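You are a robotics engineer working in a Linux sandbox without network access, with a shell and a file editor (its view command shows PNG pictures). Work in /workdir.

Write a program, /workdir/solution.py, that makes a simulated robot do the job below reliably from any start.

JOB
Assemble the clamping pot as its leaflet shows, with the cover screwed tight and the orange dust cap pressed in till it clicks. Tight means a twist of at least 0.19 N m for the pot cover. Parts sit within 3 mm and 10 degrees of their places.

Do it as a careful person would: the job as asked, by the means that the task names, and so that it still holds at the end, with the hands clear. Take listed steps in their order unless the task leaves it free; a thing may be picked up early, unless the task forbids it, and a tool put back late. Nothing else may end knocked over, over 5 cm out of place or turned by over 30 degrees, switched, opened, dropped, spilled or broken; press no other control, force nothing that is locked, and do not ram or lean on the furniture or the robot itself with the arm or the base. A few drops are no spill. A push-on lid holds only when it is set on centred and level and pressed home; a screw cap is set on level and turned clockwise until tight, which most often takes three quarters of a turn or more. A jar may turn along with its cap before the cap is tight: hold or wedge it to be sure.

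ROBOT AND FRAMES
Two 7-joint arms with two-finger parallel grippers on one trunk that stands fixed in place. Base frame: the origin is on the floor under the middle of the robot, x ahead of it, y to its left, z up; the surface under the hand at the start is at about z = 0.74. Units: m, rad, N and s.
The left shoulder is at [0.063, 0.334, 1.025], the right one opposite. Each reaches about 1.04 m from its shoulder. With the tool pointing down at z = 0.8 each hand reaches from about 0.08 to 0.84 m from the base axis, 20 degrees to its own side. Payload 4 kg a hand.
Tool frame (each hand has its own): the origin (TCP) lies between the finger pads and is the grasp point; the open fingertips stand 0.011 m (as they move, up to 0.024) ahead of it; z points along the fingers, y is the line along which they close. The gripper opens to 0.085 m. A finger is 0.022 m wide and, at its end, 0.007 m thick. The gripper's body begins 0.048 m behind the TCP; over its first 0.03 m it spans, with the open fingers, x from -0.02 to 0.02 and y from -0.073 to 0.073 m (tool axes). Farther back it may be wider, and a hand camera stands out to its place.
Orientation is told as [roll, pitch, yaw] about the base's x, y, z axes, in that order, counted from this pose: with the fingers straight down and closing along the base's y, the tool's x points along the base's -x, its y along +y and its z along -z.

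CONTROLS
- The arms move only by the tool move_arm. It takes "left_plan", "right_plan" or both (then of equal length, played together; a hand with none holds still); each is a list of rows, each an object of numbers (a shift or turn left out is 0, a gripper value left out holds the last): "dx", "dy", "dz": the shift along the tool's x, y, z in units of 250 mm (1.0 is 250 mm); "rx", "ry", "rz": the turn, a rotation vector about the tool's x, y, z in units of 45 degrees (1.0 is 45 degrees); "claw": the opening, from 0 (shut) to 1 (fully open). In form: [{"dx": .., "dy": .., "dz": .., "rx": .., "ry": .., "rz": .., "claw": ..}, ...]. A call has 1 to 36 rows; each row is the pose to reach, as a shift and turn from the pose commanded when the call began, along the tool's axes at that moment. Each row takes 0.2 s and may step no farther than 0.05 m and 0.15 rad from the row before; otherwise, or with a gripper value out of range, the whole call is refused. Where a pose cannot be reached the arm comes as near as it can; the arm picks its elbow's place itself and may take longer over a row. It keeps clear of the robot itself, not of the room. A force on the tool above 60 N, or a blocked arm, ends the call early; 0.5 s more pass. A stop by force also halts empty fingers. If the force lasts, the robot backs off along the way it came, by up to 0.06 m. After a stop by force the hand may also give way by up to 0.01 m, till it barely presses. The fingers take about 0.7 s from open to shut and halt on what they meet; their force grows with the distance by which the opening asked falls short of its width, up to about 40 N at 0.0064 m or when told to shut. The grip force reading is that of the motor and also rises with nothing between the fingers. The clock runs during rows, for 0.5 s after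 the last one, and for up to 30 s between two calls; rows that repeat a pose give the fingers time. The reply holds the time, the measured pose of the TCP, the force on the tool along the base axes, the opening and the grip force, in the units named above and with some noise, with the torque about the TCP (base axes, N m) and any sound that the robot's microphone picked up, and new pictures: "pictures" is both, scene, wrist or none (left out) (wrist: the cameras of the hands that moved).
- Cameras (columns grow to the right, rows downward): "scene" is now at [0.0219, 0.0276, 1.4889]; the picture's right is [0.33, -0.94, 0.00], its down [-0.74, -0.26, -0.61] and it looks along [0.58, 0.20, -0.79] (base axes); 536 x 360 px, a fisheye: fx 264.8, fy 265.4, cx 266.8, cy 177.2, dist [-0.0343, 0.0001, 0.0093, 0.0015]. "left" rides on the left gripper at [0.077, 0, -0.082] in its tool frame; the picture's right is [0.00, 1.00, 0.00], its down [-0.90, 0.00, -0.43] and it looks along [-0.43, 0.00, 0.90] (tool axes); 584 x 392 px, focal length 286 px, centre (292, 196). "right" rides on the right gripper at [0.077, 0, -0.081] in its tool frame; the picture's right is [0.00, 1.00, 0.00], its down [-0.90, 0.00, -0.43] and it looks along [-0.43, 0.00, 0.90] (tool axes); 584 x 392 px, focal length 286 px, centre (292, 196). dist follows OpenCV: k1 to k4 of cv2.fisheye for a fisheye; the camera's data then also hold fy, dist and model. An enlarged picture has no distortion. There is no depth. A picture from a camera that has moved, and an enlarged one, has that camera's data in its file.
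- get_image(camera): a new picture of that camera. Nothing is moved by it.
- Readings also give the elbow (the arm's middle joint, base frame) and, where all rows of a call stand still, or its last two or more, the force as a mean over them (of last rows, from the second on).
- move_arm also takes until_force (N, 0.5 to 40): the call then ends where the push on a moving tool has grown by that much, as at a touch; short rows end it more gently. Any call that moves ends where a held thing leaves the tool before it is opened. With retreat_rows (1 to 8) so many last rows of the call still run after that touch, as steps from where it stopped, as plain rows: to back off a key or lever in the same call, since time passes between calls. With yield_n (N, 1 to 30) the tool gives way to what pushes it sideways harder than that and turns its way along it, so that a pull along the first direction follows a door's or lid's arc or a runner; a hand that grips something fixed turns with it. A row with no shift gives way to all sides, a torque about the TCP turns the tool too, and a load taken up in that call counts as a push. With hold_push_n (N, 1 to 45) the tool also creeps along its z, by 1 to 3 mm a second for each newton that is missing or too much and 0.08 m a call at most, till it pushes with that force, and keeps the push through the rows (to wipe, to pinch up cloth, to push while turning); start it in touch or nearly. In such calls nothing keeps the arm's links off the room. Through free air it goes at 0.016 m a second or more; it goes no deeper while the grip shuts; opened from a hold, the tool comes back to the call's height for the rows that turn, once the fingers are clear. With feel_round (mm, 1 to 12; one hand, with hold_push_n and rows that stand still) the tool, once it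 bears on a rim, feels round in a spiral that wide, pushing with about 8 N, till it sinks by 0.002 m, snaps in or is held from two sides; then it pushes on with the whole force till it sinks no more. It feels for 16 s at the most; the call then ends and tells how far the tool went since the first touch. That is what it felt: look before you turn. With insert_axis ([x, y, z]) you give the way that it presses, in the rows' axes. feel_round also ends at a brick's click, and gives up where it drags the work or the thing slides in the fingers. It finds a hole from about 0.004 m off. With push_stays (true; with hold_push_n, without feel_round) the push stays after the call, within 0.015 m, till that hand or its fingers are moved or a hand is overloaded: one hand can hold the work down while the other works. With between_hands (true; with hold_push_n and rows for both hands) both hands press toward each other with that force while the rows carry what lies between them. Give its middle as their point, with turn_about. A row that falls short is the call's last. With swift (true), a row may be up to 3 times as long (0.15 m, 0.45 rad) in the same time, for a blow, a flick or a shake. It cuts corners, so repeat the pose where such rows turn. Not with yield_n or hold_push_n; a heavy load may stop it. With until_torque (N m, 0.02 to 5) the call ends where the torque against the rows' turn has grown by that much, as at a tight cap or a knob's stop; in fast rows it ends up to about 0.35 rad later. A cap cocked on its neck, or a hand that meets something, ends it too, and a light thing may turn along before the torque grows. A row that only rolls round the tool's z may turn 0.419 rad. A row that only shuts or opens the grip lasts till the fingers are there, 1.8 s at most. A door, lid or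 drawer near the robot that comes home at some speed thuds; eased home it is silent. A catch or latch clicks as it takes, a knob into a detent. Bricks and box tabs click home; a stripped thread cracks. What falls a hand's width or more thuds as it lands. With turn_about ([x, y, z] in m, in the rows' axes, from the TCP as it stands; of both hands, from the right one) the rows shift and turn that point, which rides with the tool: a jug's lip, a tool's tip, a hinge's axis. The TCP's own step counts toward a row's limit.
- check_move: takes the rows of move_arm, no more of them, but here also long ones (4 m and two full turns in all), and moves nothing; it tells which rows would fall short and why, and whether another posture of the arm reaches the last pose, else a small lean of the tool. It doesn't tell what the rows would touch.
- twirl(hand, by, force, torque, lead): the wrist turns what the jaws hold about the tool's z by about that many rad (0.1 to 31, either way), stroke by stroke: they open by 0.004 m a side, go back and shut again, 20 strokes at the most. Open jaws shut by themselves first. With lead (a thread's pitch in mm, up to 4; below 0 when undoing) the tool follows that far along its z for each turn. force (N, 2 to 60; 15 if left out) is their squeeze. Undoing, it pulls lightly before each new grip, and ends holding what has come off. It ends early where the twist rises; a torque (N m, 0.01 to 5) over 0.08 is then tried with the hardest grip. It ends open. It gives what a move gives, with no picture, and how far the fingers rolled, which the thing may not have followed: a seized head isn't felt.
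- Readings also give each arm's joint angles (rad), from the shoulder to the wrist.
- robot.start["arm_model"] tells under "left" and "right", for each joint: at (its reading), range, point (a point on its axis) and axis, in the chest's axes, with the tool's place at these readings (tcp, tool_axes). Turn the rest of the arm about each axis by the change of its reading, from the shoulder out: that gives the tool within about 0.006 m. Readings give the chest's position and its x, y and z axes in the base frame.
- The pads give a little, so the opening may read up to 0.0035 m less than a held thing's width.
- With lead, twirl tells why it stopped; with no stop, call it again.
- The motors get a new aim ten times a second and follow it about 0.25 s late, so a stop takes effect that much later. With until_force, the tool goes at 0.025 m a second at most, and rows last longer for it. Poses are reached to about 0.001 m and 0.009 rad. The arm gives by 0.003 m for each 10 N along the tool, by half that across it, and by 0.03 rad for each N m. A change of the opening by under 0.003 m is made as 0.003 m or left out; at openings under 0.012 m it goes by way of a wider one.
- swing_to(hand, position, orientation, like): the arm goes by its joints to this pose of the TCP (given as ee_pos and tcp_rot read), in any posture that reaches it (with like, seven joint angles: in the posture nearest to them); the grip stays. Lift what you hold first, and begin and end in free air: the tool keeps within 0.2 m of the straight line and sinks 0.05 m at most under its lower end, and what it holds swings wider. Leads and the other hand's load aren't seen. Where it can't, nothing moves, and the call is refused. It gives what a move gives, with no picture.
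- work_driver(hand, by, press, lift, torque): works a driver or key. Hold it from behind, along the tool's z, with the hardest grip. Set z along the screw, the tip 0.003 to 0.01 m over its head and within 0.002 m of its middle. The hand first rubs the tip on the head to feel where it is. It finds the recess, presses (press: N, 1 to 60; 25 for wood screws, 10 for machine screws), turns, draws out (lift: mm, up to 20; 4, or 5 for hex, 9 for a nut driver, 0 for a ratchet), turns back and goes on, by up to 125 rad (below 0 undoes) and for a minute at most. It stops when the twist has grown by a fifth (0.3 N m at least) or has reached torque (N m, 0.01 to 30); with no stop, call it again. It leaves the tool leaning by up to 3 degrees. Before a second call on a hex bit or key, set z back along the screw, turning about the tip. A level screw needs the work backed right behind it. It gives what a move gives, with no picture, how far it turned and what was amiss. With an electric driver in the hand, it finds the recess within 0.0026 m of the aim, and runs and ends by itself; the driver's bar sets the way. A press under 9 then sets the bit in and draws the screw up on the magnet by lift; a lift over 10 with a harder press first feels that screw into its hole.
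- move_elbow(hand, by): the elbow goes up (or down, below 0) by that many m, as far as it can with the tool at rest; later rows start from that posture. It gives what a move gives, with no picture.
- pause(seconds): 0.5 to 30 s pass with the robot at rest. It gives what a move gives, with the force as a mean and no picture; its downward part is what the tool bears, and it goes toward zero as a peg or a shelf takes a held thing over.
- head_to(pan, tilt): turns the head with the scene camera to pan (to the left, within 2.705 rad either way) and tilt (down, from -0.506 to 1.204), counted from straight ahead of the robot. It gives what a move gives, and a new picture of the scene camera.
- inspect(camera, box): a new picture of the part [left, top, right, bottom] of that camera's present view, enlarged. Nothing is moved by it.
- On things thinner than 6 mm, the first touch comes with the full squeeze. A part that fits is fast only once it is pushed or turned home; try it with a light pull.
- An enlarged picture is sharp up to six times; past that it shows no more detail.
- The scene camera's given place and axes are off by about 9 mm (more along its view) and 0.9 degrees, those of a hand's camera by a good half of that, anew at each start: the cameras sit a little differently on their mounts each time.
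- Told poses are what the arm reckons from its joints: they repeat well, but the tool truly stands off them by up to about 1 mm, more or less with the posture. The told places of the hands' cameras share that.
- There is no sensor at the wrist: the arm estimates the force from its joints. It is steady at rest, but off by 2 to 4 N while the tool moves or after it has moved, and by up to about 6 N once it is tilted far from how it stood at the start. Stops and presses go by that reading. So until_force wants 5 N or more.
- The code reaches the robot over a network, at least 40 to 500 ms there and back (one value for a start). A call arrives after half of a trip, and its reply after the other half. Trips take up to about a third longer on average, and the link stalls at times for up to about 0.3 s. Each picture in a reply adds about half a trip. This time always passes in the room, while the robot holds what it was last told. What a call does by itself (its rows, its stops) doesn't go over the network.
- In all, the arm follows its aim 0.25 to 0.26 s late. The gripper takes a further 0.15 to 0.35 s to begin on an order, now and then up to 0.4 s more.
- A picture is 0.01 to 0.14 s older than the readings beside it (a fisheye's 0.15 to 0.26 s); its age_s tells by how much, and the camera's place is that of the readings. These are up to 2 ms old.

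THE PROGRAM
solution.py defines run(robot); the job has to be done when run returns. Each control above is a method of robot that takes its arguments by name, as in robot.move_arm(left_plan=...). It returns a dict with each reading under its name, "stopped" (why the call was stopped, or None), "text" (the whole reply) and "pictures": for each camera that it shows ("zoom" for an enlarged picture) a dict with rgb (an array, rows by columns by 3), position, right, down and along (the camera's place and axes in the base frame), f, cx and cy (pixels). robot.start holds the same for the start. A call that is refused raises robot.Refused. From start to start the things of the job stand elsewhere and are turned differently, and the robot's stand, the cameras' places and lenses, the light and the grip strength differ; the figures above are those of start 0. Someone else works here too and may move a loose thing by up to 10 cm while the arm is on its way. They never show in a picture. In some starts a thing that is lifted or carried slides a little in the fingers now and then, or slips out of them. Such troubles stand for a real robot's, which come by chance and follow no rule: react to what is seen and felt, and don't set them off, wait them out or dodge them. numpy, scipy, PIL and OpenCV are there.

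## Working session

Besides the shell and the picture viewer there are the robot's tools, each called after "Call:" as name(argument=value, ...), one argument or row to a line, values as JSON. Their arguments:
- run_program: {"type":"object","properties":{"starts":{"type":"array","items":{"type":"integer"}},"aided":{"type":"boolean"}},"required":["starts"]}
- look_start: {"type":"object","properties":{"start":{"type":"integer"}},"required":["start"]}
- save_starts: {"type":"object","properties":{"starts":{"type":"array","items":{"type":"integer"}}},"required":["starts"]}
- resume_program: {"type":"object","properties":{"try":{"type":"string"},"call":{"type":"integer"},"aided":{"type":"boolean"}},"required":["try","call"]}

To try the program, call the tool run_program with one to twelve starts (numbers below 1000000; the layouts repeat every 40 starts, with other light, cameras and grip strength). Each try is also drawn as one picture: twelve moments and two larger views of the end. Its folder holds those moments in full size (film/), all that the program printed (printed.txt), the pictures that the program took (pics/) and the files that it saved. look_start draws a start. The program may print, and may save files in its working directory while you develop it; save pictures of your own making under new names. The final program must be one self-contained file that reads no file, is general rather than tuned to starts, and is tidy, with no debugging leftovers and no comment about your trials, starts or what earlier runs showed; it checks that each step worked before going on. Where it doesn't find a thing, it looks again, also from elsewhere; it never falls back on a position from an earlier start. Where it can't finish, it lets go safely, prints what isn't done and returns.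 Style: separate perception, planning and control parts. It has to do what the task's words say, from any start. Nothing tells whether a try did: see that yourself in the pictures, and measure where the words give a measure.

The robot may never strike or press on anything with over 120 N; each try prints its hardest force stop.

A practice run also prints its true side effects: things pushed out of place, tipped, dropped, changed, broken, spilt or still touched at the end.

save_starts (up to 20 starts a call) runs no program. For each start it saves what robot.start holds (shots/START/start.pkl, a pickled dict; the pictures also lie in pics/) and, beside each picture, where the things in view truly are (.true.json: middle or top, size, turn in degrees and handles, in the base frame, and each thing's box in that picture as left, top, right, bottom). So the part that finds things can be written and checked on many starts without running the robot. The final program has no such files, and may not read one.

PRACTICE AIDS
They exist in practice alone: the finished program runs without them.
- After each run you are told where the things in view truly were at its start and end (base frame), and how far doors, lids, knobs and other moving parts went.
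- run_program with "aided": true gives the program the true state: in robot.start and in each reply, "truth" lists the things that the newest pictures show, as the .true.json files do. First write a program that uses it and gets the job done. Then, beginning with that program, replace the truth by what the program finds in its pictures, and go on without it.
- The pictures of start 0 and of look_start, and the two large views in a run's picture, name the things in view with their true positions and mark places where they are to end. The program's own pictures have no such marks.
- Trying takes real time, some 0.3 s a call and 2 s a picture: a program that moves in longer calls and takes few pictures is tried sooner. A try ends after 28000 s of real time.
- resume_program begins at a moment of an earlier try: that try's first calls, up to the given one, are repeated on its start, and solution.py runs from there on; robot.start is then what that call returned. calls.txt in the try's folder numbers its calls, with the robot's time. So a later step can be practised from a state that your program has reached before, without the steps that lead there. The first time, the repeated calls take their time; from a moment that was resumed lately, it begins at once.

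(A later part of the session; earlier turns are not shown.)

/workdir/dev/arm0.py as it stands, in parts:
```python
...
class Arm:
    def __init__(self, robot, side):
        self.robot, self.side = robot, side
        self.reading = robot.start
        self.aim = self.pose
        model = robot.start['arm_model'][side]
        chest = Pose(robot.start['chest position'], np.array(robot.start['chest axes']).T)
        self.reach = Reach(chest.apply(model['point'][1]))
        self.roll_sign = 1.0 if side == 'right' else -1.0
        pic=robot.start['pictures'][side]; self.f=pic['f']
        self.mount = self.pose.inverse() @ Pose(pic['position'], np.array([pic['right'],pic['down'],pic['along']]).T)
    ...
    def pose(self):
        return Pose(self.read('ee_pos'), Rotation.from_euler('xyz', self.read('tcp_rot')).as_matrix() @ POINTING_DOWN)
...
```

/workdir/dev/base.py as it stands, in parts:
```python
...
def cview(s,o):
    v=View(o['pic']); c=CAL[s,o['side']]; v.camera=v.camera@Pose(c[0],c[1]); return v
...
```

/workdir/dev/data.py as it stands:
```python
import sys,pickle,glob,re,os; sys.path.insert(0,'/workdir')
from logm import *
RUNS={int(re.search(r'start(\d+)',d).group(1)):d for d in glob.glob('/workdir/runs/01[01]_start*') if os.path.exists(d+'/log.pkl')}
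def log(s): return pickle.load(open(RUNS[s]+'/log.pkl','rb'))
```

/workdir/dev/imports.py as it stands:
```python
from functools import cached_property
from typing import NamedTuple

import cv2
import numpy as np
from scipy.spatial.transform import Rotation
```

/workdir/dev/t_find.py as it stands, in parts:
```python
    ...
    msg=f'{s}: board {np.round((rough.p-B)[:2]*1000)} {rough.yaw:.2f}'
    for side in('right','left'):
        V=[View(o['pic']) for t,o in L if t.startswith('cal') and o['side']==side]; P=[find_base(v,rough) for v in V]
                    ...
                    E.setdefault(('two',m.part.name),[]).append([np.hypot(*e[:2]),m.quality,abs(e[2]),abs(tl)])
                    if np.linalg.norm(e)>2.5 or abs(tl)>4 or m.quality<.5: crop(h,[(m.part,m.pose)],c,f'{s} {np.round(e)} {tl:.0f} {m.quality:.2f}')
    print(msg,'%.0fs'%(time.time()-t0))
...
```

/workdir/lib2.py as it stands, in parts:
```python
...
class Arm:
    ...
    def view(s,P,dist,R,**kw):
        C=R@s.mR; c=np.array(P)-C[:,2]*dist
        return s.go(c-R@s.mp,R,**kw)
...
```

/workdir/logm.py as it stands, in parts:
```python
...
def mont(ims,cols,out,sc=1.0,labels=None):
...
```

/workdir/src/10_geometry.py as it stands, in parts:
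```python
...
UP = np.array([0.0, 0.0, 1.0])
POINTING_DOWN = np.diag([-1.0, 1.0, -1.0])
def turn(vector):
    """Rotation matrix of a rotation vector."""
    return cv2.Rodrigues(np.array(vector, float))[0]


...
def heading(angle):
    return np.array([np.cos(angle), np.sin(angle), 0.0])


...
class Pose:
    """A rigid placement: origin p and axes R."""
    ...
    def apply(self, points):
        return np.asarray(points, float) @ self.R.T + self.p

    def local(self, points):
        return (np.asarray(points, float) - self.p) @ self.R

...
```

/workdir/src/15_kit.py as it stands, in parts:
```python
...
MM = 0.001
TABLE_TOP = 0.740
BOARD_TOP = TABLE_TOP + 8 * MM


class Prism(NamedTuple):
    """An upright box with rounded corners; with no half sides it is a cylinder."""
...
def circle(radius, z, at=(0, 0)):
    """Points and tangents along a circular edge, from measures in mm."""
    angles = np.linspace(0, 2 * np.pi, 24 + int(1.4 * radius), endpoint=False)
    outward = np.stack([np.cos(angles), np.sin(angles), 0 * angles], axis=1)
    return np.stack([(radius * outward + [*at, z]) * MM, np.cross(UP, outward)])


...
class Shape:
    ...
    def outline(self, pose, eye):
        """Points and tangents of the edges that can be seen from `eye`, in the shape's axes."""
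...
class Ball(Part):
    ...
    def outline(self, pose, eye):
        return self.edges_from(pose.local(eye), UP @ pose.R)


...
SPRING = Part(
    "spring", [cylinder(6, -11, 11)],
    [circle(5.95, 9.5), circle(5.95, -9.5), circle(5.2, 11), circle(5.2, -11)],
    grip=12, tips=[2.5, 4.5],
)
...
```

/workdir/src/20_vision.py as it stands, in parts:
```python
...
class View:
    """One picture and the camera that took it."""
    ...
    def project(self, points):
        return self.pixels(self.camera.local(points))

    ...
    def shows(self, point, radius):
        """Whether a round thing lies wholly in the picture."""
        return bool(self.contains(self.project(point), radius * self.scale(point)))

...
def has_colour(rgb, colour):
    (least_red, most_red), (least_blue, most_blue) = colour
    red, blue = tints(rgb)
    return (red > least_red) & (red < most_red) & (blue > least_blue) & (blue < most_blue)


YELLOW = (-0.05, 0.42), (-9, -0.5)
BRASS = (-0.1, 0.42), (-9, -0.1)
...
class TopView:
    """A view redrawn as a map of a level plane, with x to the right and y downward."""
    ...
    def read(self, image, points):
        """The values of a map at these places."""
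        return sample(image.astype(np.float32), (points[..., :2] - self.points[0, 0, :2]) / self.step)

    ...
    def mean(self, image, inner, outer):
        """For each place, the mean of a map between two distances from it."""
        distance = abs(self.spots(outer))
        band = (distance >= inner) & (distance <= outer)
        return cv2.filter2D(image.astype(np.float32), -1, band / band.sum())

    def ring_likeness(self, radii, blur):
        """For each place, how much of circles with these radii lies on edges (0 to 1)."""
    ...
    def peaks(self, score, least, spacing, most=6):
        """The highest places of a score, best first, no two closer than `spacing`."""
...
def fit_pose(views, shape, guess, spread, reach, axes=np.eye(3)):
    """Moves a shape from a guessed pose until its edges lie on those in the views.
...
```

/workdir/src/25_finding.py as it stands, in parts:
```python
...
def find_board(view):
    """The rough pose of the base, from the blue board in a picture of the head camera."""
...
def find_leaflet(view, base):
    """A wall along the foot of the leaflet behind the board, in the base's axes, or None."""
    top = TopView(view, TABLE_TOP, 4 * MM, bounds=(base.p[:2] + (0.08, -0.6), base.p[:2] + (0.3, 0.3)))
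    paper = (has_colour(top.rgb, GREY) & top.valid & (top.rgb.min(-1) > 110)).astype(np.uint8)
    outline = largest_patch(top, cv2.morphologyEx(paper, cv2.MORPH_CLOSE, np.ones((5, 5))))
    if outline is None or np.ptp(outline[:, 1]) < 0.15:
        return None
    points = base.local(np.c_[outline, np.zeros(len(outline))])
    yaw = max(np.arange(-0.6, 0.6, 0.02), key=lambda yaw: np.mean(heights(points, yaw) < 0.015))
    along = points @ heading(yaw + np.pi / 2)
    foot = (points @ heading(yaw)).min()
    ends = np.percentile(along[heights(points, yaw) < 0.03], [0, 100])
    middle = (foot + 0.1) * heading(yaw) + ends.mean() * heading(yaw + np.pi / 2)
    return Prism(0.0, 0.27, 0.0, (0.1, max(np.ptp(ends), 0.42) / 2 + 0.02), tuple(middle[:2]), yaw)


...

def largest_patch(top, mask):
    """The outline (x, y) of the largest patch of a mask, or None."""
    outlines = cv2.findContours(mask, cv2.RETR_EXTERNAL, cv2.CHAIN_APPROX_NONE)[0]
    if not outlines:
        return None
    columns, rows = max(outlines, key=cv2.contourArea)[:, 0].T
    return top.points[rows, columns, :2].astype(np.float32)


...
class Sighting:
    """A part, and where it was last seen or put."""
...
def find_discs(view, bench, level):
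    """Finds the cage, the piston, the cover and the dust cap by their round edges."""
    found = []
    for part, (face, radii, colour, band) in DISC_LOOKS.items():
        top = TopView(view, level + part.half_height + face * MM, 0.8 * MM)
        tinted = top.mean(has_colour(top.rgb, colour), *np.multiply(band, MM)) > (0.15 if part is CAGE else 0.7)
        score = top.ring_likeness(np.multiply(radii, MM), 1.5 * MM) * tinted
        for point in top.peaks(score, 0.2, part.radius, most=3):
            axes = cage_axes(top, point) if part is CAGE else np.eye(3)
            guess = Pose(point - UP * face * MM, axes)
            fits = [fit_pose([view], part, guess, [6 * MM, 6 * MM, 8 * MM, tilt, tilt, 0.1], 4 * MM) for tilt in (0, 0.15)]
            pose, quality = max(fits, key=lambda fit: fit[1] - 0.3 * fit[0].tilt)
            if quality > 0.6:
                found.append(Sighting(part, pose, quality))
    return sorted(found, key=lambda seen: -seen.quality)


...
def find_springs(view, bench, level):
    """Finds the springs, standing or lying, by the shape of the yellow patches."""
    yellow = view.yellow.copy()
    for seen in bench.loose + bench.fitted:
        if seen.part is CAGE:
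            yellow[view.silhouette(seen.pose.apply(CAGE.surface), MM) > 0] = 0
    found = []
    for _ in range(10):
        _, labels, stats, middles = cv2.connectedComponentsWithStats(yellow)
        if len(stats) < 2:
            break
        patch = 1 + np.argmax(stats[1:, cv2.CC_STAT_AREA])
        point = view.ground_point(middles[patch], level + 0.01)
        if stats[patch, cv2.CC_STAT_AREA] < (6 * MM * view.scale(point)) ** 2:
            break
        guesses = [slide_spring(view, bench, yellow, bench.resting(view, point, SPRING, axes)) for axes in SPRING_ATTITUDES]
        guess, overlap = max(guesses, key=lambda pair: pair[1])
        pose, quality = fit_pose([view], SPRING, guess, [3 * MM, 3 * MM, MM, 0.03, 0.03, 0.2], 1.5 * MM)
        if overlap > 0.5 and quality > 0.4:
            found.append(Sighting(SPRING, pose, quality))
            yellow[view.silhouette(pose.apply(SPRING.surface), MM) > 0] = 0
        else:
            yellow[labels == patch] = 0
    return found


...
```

View /workdir/v/a.png

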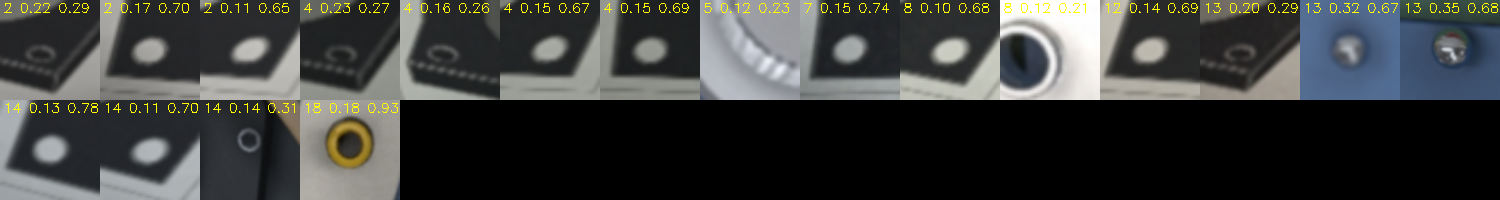

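View /workdir/v/b.png

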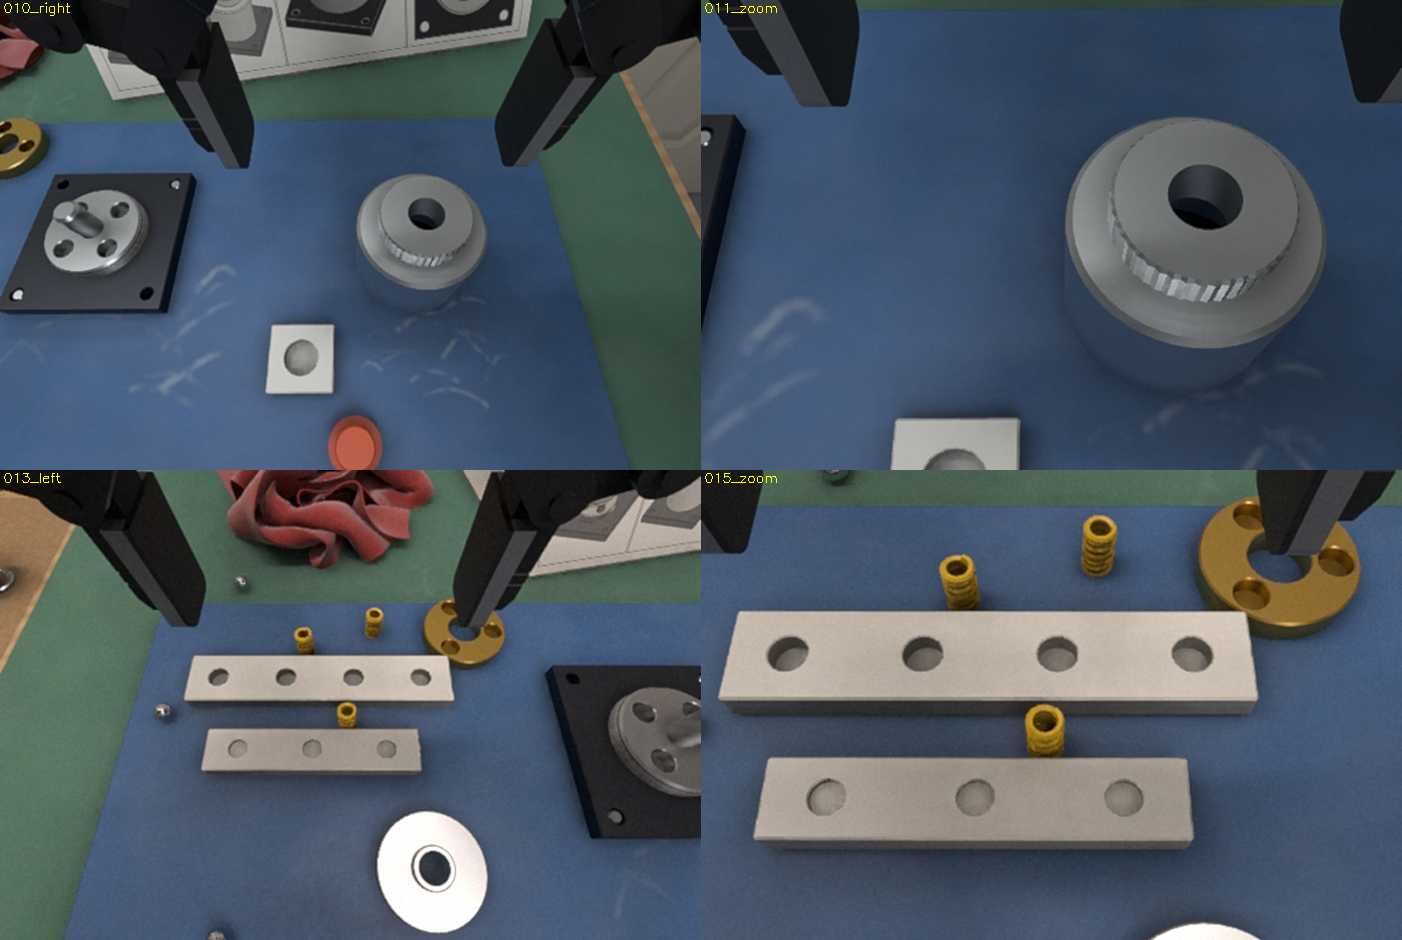

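```bash
cd /workdir; cat > /tmp/a.py <<'E'
import sys; sys.path.insert(0,'/workdir/dev')
from base import *
L=log(5)
for t,o in L:
    if t.startswith('cal'):
        v=View(o['pic']); top=TopView(v,.77,MM); sc=top.ring_likeness([.032],.0012); p=top.peaks(sc,0,.03,1)[0]
        print(t,o['side'],sc.max(),p,top.read(top.mean(has_colour(top.rgb,GREY),.035,.05),p[None,None]))
E
python /tmp/a.py
```

```text
cal0 right 0.9863031 [ 0.59869704 -0.02515126  0.77      ] [[0.99500495]]
cal1 right 0.9806271 [ 0.60314735 -0.02996048  0.77      ] [[0.97402596]]
cal2 right 0.9788921 [ 0.59926338 -0.02573065  0.77      ] [[0.9787712]]
cal3 right 0.96016955 [ 0.59618526 -0.03086682  0.77      ] [[0.97002995]]
cal0 left 0.72503984 [0.49495489 0.08728134 0.77      ] [[-5.756712e-17]]
cal1 left 0.7417079 [0.49590824 0.08731607 0.77      ] [[-1.6447749e-17]]
cal2 left 0.70847404 [0.49596344 0.08708398 0.77      ] [[-1.6447749e-17]]
cal3 left 0.7059459 [0.4962395  0.08669239 0.77      ] [[-1.8873792e-17]]
```

```bash
cd /workdir; sed -i "s/^    for side in('right','left'):/    for side in('right','left')[:2-(s==5)]:/" dev/t_find.py; python dev/t_find.py
```

```text
1: board [-4. 16.] 0.00 r n4 q0.92 l n4 q0.96 5s
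2: board [ 26. -14.] 0.01 r n4 q0.95 l n4 q0.94 5s
3: board [-22.  -5.] -0.01 r n4 q0.95 l n4 q0.97 5s
4: board [ 6. -0.] 0.00 r n4 q0.94 l n4 q0.95 5s
5: board [ 20. -24.] 0.00 r n4 q0.96 1s
6: board [-11. -15.] -0.01 r n4 q0.94 l n4 q0.96 5s
7: board [6. 2.] 0.01 r n4 q0.95 l n4 q0.86 4s
8: board [-14.   8.] 0.00 r n4 q0.96 l n4 q0.96 5s
12: board [ 16. -10.] 0.00 r n4 q0.95 l n4 q0.95 5s
13: board [-24.  -5.] 0.01 r n4 q0.95 l n4 q0.94 5s
14: board [12. 16.] 0.01 r n4 q0.96 l n4 q0.95 5s
15: board [ 1. -7.] -0.01 r n4 q0.98 l n3 q0.95 4s
17: board [16. -8.] 0.00 r n4 q0.96 l n4 q0.95 5s
18: board [ 8. -4.] 0.00 r n4 q0.87 l n4 q0.93 5s
('sur', 'ball') 52 med [1.45 0.67] max [2.88 0.86] minq 0.42
('sur', 'cage') 15 med [1.76 0.95] max [3.57 1.  ] minq 0.86
('sur', 'cover') 15 med [0.98 0.86] max [2.2  0.96] minq 0.73
('sur', 'dust cap') 20 med [0.99 0.72] max [1.96 0.83] minq 0.62
('sur', 'piston') 16 med [1.44 0.96] max [6.34 1.  ] minq 0.73
('sur', 'spring') 67 med [1.49 0.51] max [4.33 1.  ] minq 0.43
('top', 'ball') 71 med [1.11 0.78] max [2.72 0.95] minq 0.55
('top', 'cage') 21 med [1.41 1.  ] max [2.79 1.  ] minq 0.80
('top', 'cover') 14 med [0.82 1.  ] max [3.3 1. ] minq 0.63
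('top', 'dust cap') 15 med [0.82 1.  ] max [1.82 1.  ] minq 0.81
('top', 'piston') 18 med [1.08 1.  ] max [2.96 1.  ] minq 0.97
('top', 'spring') 99 med [1.21 1.  ] max [3.7 1. ] minq 0.46
('two', 'ball') 38 med [0.35 0.73 0.   0.  ] max [1.09 0.92 0.17 0.  ] minq 0.34
('two', 'cage') 13 med [0.48 0.91 0.5  0.  ] max [1.25 1.   1.62 3.81] minq 0.25
('two', 'cover') 14 med [0.46 0.52 0.   0.  ] max [2.36 0.93 1.16 3.01] minq 0.32
('two', 'dust cap') 14 med [0.55 0.56 0.5  0.  ] max [1.72 0.91 0.56 0.46] minq 0.28
('two', 'piston') 13 med [0.38 0.87 0.5  0.  ] max [1.1  0.99 1.18 0.28] minq 0.36
('two', 'spring') 52 med [0.36 0.97 0.   0.  ] max [1.52 1.   3.14 2.92] minq 0.17
```

View /workdir/v/a.png

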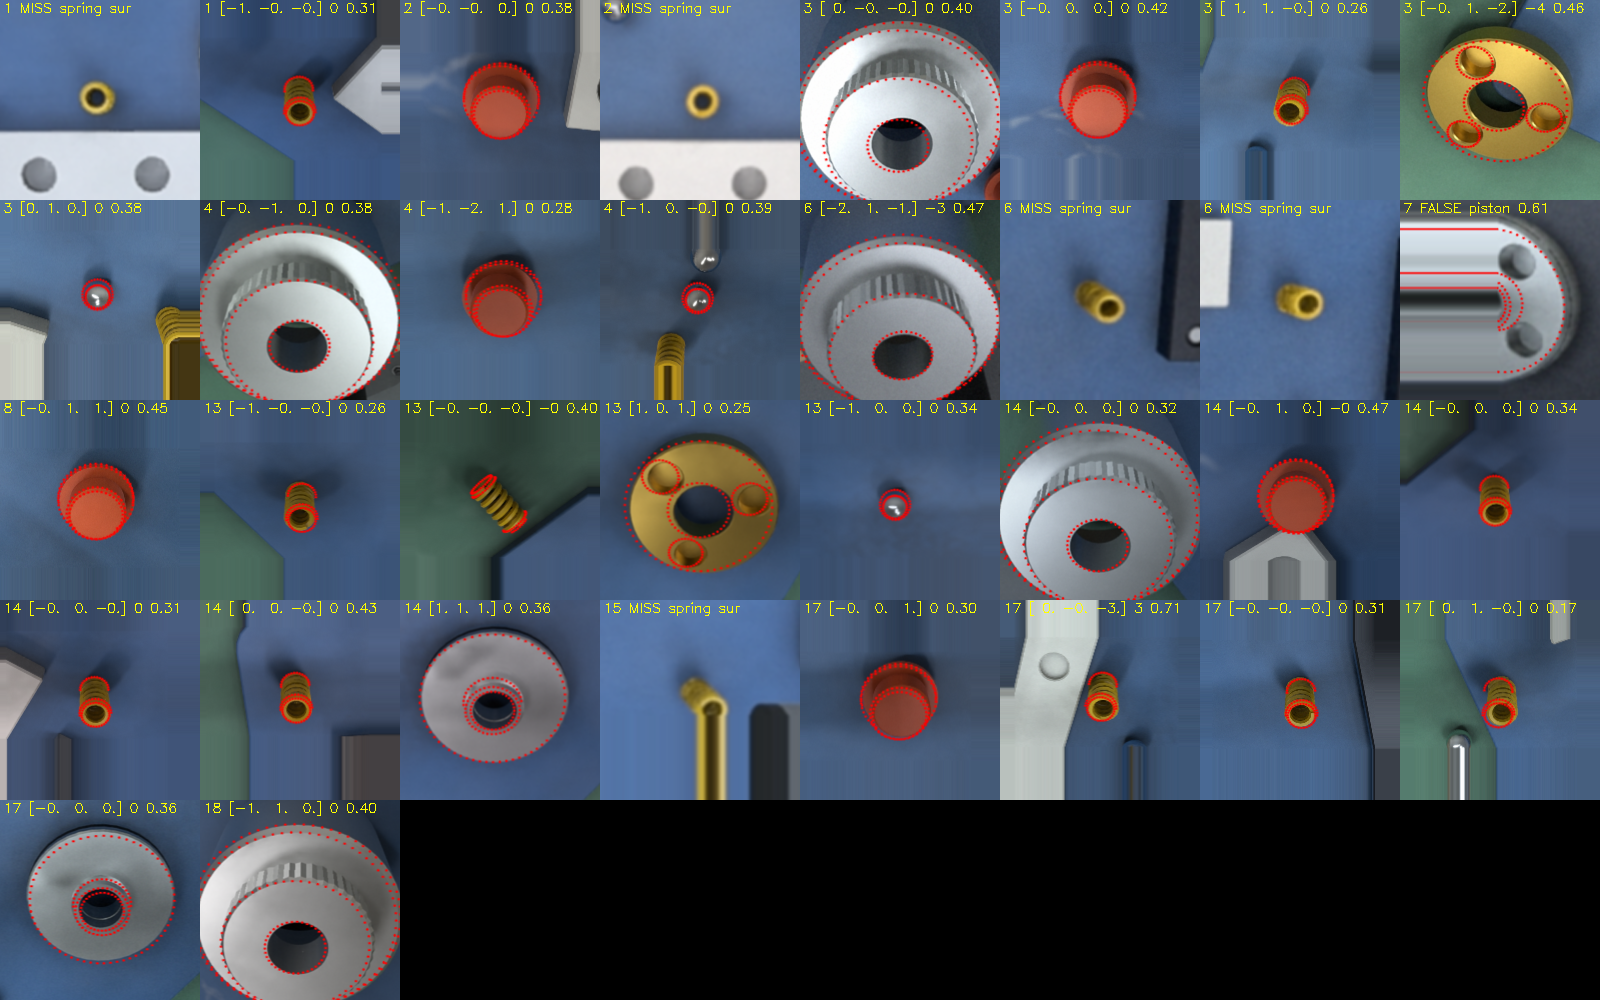

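View /workdir/v/b.png

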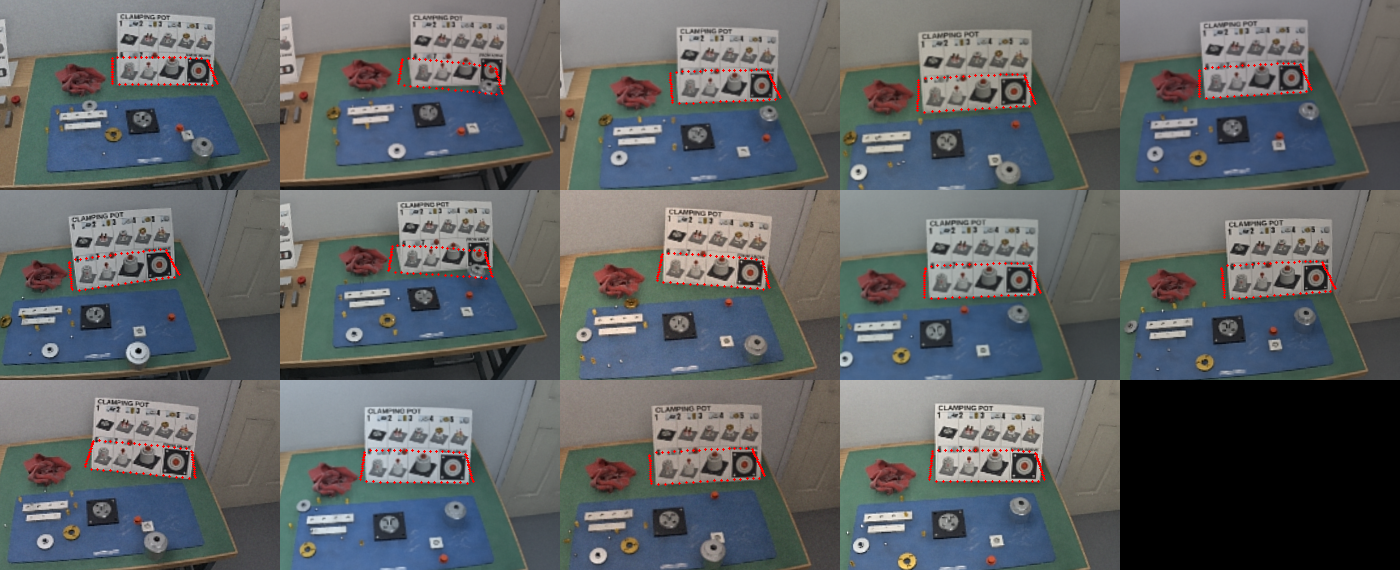

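```bash
cd /workdir; cat > /tmp/a.py <<'E'
import sys; sys.path.insert(0,'/workdir/dev')
from base import *
for s in (3,4,13,14,17):
  for side in('left','right'):
    M=[];age=[]
    for t,o in log(s)[1:]:
        if o['side']!=side: continue
        r=o['reading']; P=Pose(r[side+'_ee_pos'],Rotation.from_euler('xyz',r[side+'_tcp_rot']).as_matrix()@POINTING_DOWN)
        M.append(P.local(o['pic']['position'])*1000); age.append(o['pic'].get('age_s',0))
    M=np.array(M); print(s,side,np.round(np.median(M,0),1),np.round(M.std(0),2),np.round(abs(M-np.median(M,0)).max(0),2),np.round(np.mean(age),2))
N={'die spring':SPRING,'pot piston':PISTON,'ball cage':CAGE,'steel ball':BALL,'pot cover':COVER,'dust cap':CAP}
for s in (3,4,13,14,17):
    L=log(s); out=[]
    for k,(t,o) in enumerate(L):
        if t.startswith('top') and o['target']['tilt']==0:
            T=o['target']; part=N[T['name']]; g=Pose(T['centre'],turn(UP*np.radians(T['yaw']+90))); a,b=cview(s,o),cview(s,L[k+1][1])
            pa,qa=fit_pose([a],part,g,[.003,.003,0,0,0,.1],.003); pb,qb=fit_pose([b],part,g,[.003,.003,0,0,0,.1],.003)
            r=L[k+1][1]['reading']; R=Rotation.from_euler('xyz',r[o['side']+'_tcp_rot']).as_matrix()
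            out.append(f"{part.name[:3]}{np.round((pb.p-pa.p)@R*1000,1)[:2].tolist()}")
    print(s,' '.join(out))
E
python /tmp/a.py
```

```text
3 left [ 77.6  -0.4 -81.6] [0.7  0.86 0.45] [2.03 2.6  1.55] 0.11
3 right [ 77.1  -0.4 -81.4] [0.22 0.5  0.21] [0.43 1.2  0.49] 0.11
4 left [ 77.9   0.3 -81.7] [0.55 0.58 0.33] [1.65 1.46 0.82] 0.08
4 right [ 77.2   0.  -81.3] [0.4  0.32 0.27] [1.   0.57 0.65] 0.08
13 left [ 76.   -0.6 -81.8] [0.72 0.87 0.27] [2.4  2.5  0.92] 0.1
13 right [ 76.6  -0.2 -81.3] [0.43 0.39 0.21] [0.7  0.67 0.4 ] 0.1
14 left [ 77.3  -1.1 -81.8] [0.84 0.57 0.37] [1.56 1.25 1.17] 0.04
14 right [ 77.1  -0.3 -81.2] [0.31 0.44 0.29] [0.69 0.9  0.75] 0.03
17 left [ 76.2   0.5 -81.7] [0.59 0.55 0.24] [1.65 1.42 0.76] 0.11
17 right [ 76.8   0.1 -81.3] [0.3  0.4  0.24] [0.59 1.2  0.37] 0.11
3 cov[-0.6, 1.4] dus[-0.4, 0.3] spr[0.0, -0.2] spr[0.3, -0.3] spr[-0.2, 0.4] spr[0.6, -1.0] pis[0.4, -0.1] bal[-0.2, 0.3] bal[0.3, -1.4] bal[-1.8, -0.7]
4 cov[0.4, -0.8] dus[0.3, -1.6] spr[0.1, 0.4] spr[-0.4, -0.0] spr[-1.2, 0.8] spr[0.2, 0.4] pis[-0.1, -0.0]
13 cov[0.3, -0.0] dus[0.6, -0.2] spr[-0.3, 0.0] spr[0.2, 0.2] spr[-0.7, -1.1] cag[1.1, 2.0] bal[-0.5, -0.6] bal[0.4, -1.1] bal[-0.0, -0.2]
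14 cov[0.3, 0.9] spr[0.3, 0.9] spr[-0.0, 0.6] spr[0.4, 0.9] spr[-0.1, 0.7] pis[0.2, 0.9] cag[0.7, 0.4] bal[-2.0, -0.4] bal[-0.2, -1.1] bal[-1.5, -0.5]
17 cov[-0.2, 0.3] dus[-0.8, 0.9] spr[-1.6, 1.0] spr[-0.7, -0.7] spr[-0.8, 1.5] pis[-1.3, -0.5] cag[-0.1, -0.3] bal[0.3, -0.1] bal[0.3, -0.3] bal[0.2, -0.1]
```

```bash
cd /workdir; python - <<'E'
s=open('/workdir/src/25_finding.py').read()
a=s.index('    points = base.local(np.c_[outline'); b=s.index('def largest_patch')
s=s[:a]+'''    foremost = [(outline[outline[:, 1] == y, 0].min(), y, 0.0) for y in np.unique(outline[:, 1])]
    front = base.local(foremost)

    def on_line(yaw):
        beyond = front @ heading(yaw)
        return front[abs(beyond - np.median(beyond)) < 5 * MM]

    yaw = max(np.arange(-0.6, 0.6, 0.02), key=lambda yaw: len(on_line(yaw)))
    foot = on_line(yaw) @ turn(UP * yaw)
    middle = turn(UP * yaw) @ [foot[:, 0].mean() + 0.1, (foot[:, 1].min() + foot[:, 1].max()) / 2, 0]
    return Prism(0.0, LEAFLET_HEIGHT, 0.0, (0.1, LEAFLET_WIDTH - np.ptp(foot[:, 1]) / 2), tuple(middle[:2]), yaw)


'''+s[b:]
s=s.replace("            if quality > 0.6:\n","            if quality > 0.6 and view.shows(pose.p, part.radius / 2):\n")
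s=s.replace('''        if overlap > 0.5 and quality > 0.4:
            found.append(Sighting(SPRING, pose, quality))
''','''        if overlap + quality > 0.6:
            found.append(Sighting(SPRING, pose, quality))
''')
open('/workdir/src/25_finding.py','w').write(s)
s=open('/workdir/src/20_vision.py').read()
s=s.replace("YELLOW = (-0.05, 0.42), (-9, -0.5)","YELLOW = (-0.08, 0.42), (-9, -0.42)")
open('/workdir/src/20_vision.py','w').write(s)
s=open('/workdir/src/15_kit.py').read()
s=s.replace("BOARD_TOP = TABLE_TOP + 8 * MM\n","BOARD_TOP = TABLE_TOP + 8 * MM\nLEAFLET_WIDTH, LEAFLET_HEIGHT = 0.43, 0.265\n")
open('/workdir/src/15_kit.py','w').write(s)
E
sed -i 's/ or m.quality<.5:/:/' dev/t_find.py; python dev/t_find.py | tail -18 | grep -v cover; python - <<'E'
import cv2,numpy as np
a=cv2.imread('/workdir/v/a.png'); b=cv2.imread('/workdir/v/b.png')[:380]
w=max(a.shape[1],b.shape[1]); f=lambda x:np.pad(x,((0,0),(0,w-x.shape[1]),(0,0)))
cv2.imwrite('/workdir/v/a.png',np.vstack([f(a),f(b)]))
E
```

```text
('sur', 'ball') 52 med [1.45 0.67] max [2.88 0.86] minq 0.42
('sur', 'cage') 15 med [1.76 0.95] max [3.57 1.  ] minq 0.86
('sur', 'dust cap') 19 med [0.96 0.72] max [1.96 0.83] minq 0.62
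('sur', 'piston') 14 med [1.3  0.96] max [2.29 1.  ] minq 0.84
('sur', 'spring') 74 med [1.34 0.63] max [4.5 1. ] minq 0.20
('top', 'ball') 71 med [1.11 0.78] max [2.72 0.95] minq 0.55
('top', 'cage') 16 med [1.38 1.  ] max [2.51 1.  ] minq 0.97
('top', 'dust cap') 14 med [0.83 1.  ] max [1.82 1.  ] minq 0.81
('top', 'piston') 13 med [1.2 1. ] max [2.96 1.  ] minq 0.97
('top', 'spring') 104 med [1.26 1.  ] max [7.52 1.  ] minq 0.14
('two', 'ball') 38 med [0.35 0.73 0.   0.  ] max [1.09 0.92 0.17 0.  ] minq 0.34
('two', 'cage') 13 med [0.48 0.91 0.5  0.  ] max [1.25 1.   1.62 3.81] minq 0.25
('two', 'dust cap') 14 med [0.55 0.56 0.5  0.  ] max [1.72 0.91 0.56 0.46] minq 0.28
('two', 'piston') 13 med [0.38 0.87 0.5  0.  ] max [1.1  0.99 1.18 0.28] minq 0.36
('two', 'spring') 52 med [0.4  0.97 0.   0.  ] max [1.66 1.   3.16 3.19] minq 0.17
```

View /workdir/v/a.png

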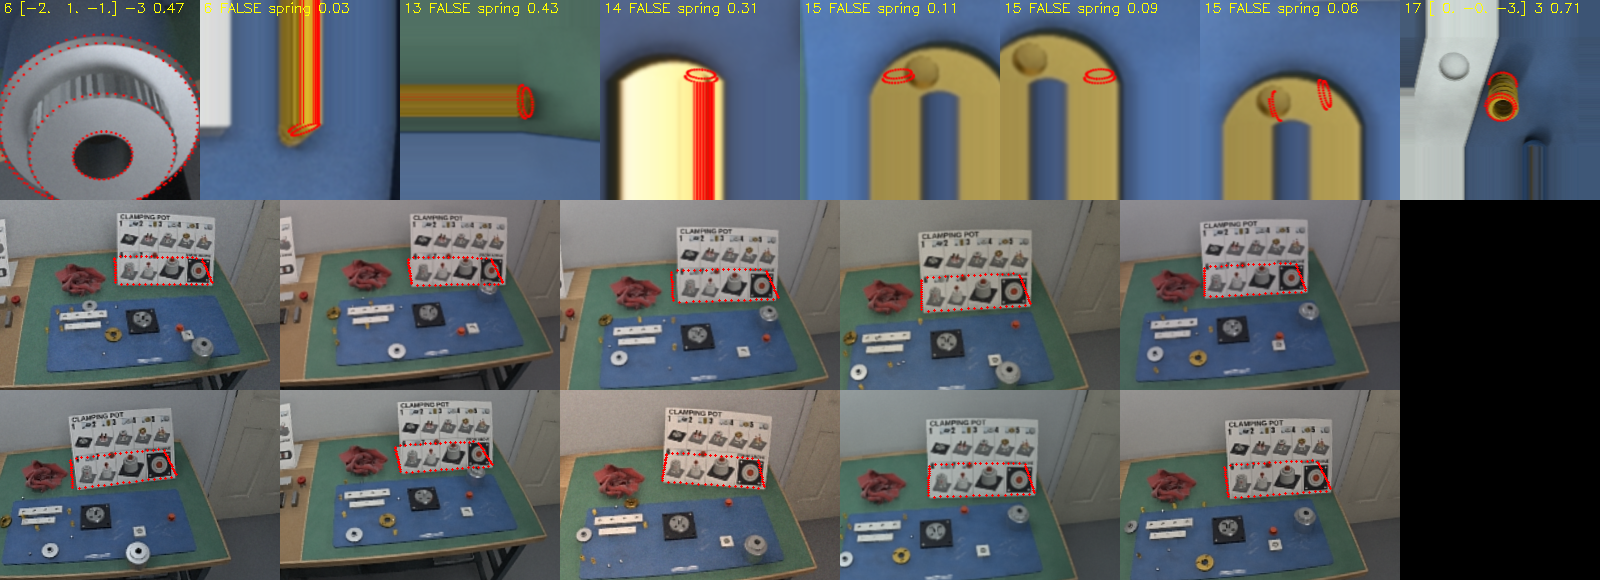

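```bash
cd /workdir; cat > /tmp/a.py <<'E'
import sys; sys.path.insert(0,'/workdir/dev')
from base import *
L=log(4); sv=View(L[0][1]['pic']); rough=find_board(sv); wall=find_leaflet(sv,rough); print(wall, 'foot',wall.at[0]-.1)
im=cv2.resize(bgr(L[0][1]['pic']),None,fx=3,fy=3,interpolation=cv2.INTER_CUBIC)
for k,d in enumerate((0,.05,.1,.15)):
    for y in(-.2,.2):
        u=sv.project(rough.apply([wall.at[0]-.1+d,wall.at[1]+y,.257]))*3; cv2.putText(im,str(k),tuple(map(int,u)),0,.5,(0,0,255)); cv2.circle(im,tuple(map(int,u)),2,(0,0,255),-1)
a=im[170:520,640:1100]
b=cv2.imread(sorted(glob.glob('runs/008_start0/film/*'))[5]); print(b.shape)
mont([a,cv2.resize(b,None,fx=500/b.shape[0],fy=500/b.shape[0])],2,'v/a.png')
st=pickle.load(open('shots/0/start.pkl','rb')); print(st.keys()); m=st['arm_model']['left']; print(m['range'], np.round(m['point'],3))
E
python /tmp/a.py; grep -h -i -E "stopped|heard" runs/00[678]_start0/printed.txt | cut -c1-250 | sort | uniq -c | sort -rn | head -20; tail -5 runs/008_start0/calls.txt | cut -c1-200
```

```text
Prism(low=0.0, high=0.265, radius=0.0, half=(0.1, np.float64(0.2200019947048663)), at=(np.float64(0.2658291270109704), np.float64(-0.13599685379880133)), yaw=np.float64(-0.019999999999999463)) foot 0.16582912701097038
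(400, 640, 3)
dict_keys(['stopped', 'text', 'clock', 'left_ee_pos', 'left_tcp_rot', 'left_ft_force', 'left_ft_torque', 'left_width', 'left_grip_force', 'left_joint angles', 'left_elbow', 'right_ee_pos', 'right_tcp_rot', 'right_ft_force', 'right_ft_torque', 'right_width', 'right_grip_force', 'right_joint angles', 'right_elbow', 'chest position', 'chest axes', 'head pan, tilt', 'pictures', 'arm_model'])
[[-3.05433, 3.05433], [-2.19911, 2.19911], [-3.05433, 3.05433], [0.03491, 2.53073], [-3.05433, 3.05433], [-2.04204, 2.04204], [-3.05433, 3.05433]] [[ 0.06   0.33  -0.128]
 [ 0.063  0.334  0.   ]
 [ 0.135  0.294  0.194]
 [ 0.207  0.244  0.385]
 [ 0.383  0.354  0.373]
 [ 0.472  0.413  0.368]
 [ 0.472  0.413  0.2  ]]
      1 spring1 placed l [0.6655, 0.0349, 0.7987] [0.0, 0.0, -2.361] F[0.4, -1.1, 2.6] T[0.02, 0.09, -0.12] w0.0121 g40.0 q[0.567, 1.117, 0.347, 0.808, -0.328, 1.258, -1.086] stopped in row 26 (left hand): the force on the tool changed []
      1 cover lower r [0.6499, 0.0201, 0.8438] [0.0, -0.002, -2.6] F[-0.2, 1.4, -2.0] T[-0.41, -0.6, 0.0] w0.0521 g40.0 q[0.604, 1.112, 0.25, 0.651, -0.227, 1.396, 0.093] stopped in row 10 (right hand): the force on the tool change []
      1 clock: 418.9 | right_ee_pos: [0.6496, 0.0202, 0.859] | right_tcp_rot: [0.0, 0.002, -2.604] | right_ft_force: [-5.1, 0.3, 13.6] | right_ft_torque: [-0.23, 0.18, 0.08] | right_width: 0.022 | right_grip_force: 39.9 | right_joint angles: [0.517, 1.101, -
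      1 clock: 387.1 | right_ee_pos: [0.6494, 0.0204, 0.8417] | right_tcp_rot: [-0.007, 0.005, -2.812] | right_ft_force: [-0.1, 1.4, -1.1] | right_ft_torque: [0.0, -0.03, 0.01] | right_width: 0.0505 | right_grip_force: 40.4 | right_joint angles: [0.527, 1.10
      1 clock: 384.0 | right_ee_pos: [0.6494, 0.0203, 0.8417] | right_tcp_rot: [-0.007, 0.005, -2.812] | right_ft_force: [-0.1, 1.3, -1.1] | right_mean force: [-0.15, 1.38, -1.12] | right_ft_torque: [0.0, -0.03, -0.01] | right_width: 0.066 | right_grip_force
      1 cage placed l [0.6502, 0.0198, 0.8245] [0.001, 0.0, 2.838] F[-0.7, -0.5, 3.7] T[0.01, -0.19, -0.11] w0.0 g30.1 q[0.518, 1.059, 0.106, 0.824, -0.099, 1.262, -0.133] stopped in row 21 (left hand): the force on the tool changed []
      1 cage placed l [0.6496, 0.0202, 0.817] [0.0, -0.004, 2.203] F[-0.5, -1.9, 1.8] T[0.05, -0.29, -0.14] w0.058 g38.6 q[0.489, 1.068, 0.016, 0.827, -0.012, 1.248, 0.463] stopped in row 26 (left hand): the force on the tool changed []
      1 cage lifted l [0.7347, 0.13, 0.8215] [0.002, 0.003, -2.4] F[-0.5, -1.0, -0.5] T[0.0, -0.12, -0.16] w0.0 g30.4 q[0.353, 1.199, 0.29, 0.531, -0.271, 1.429, -0.949] stopped in row 3 (left hand): the held thing left the tool;  []
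      1 cage down l [0.7359, 0.1299, 0.7776] [-0.002, 0.0, -2.4] F[-0.6, -0.5, 2.9] T[-0.05, 0.07, -0.06] w0.0663 g0.7 q[0.354, 1.25, 0.288, 0.557, -0.279, 1.358, -0.941] stopped in row 5 (left hand): the force on the tool changed  []
      1 ball0 down l [0.6718, 0.3341, 0.7843] [-0.002, -0.001, -3.14] F[-2.0, -1.7, 0.5] T[0.07, -0.38, -0.13] w0.0223 g0.0 q[0.084, 0.972, 0.194, 1.173, -0.185, 1.016, 0.124] stopped in row 5 (left hand): the force on the tool changed  []
239 424.6 s move_arm
240 426.3 s move_arm
241 426.4 s inspect
242 429.2 s move_arm
243 429.3 s inspect
```

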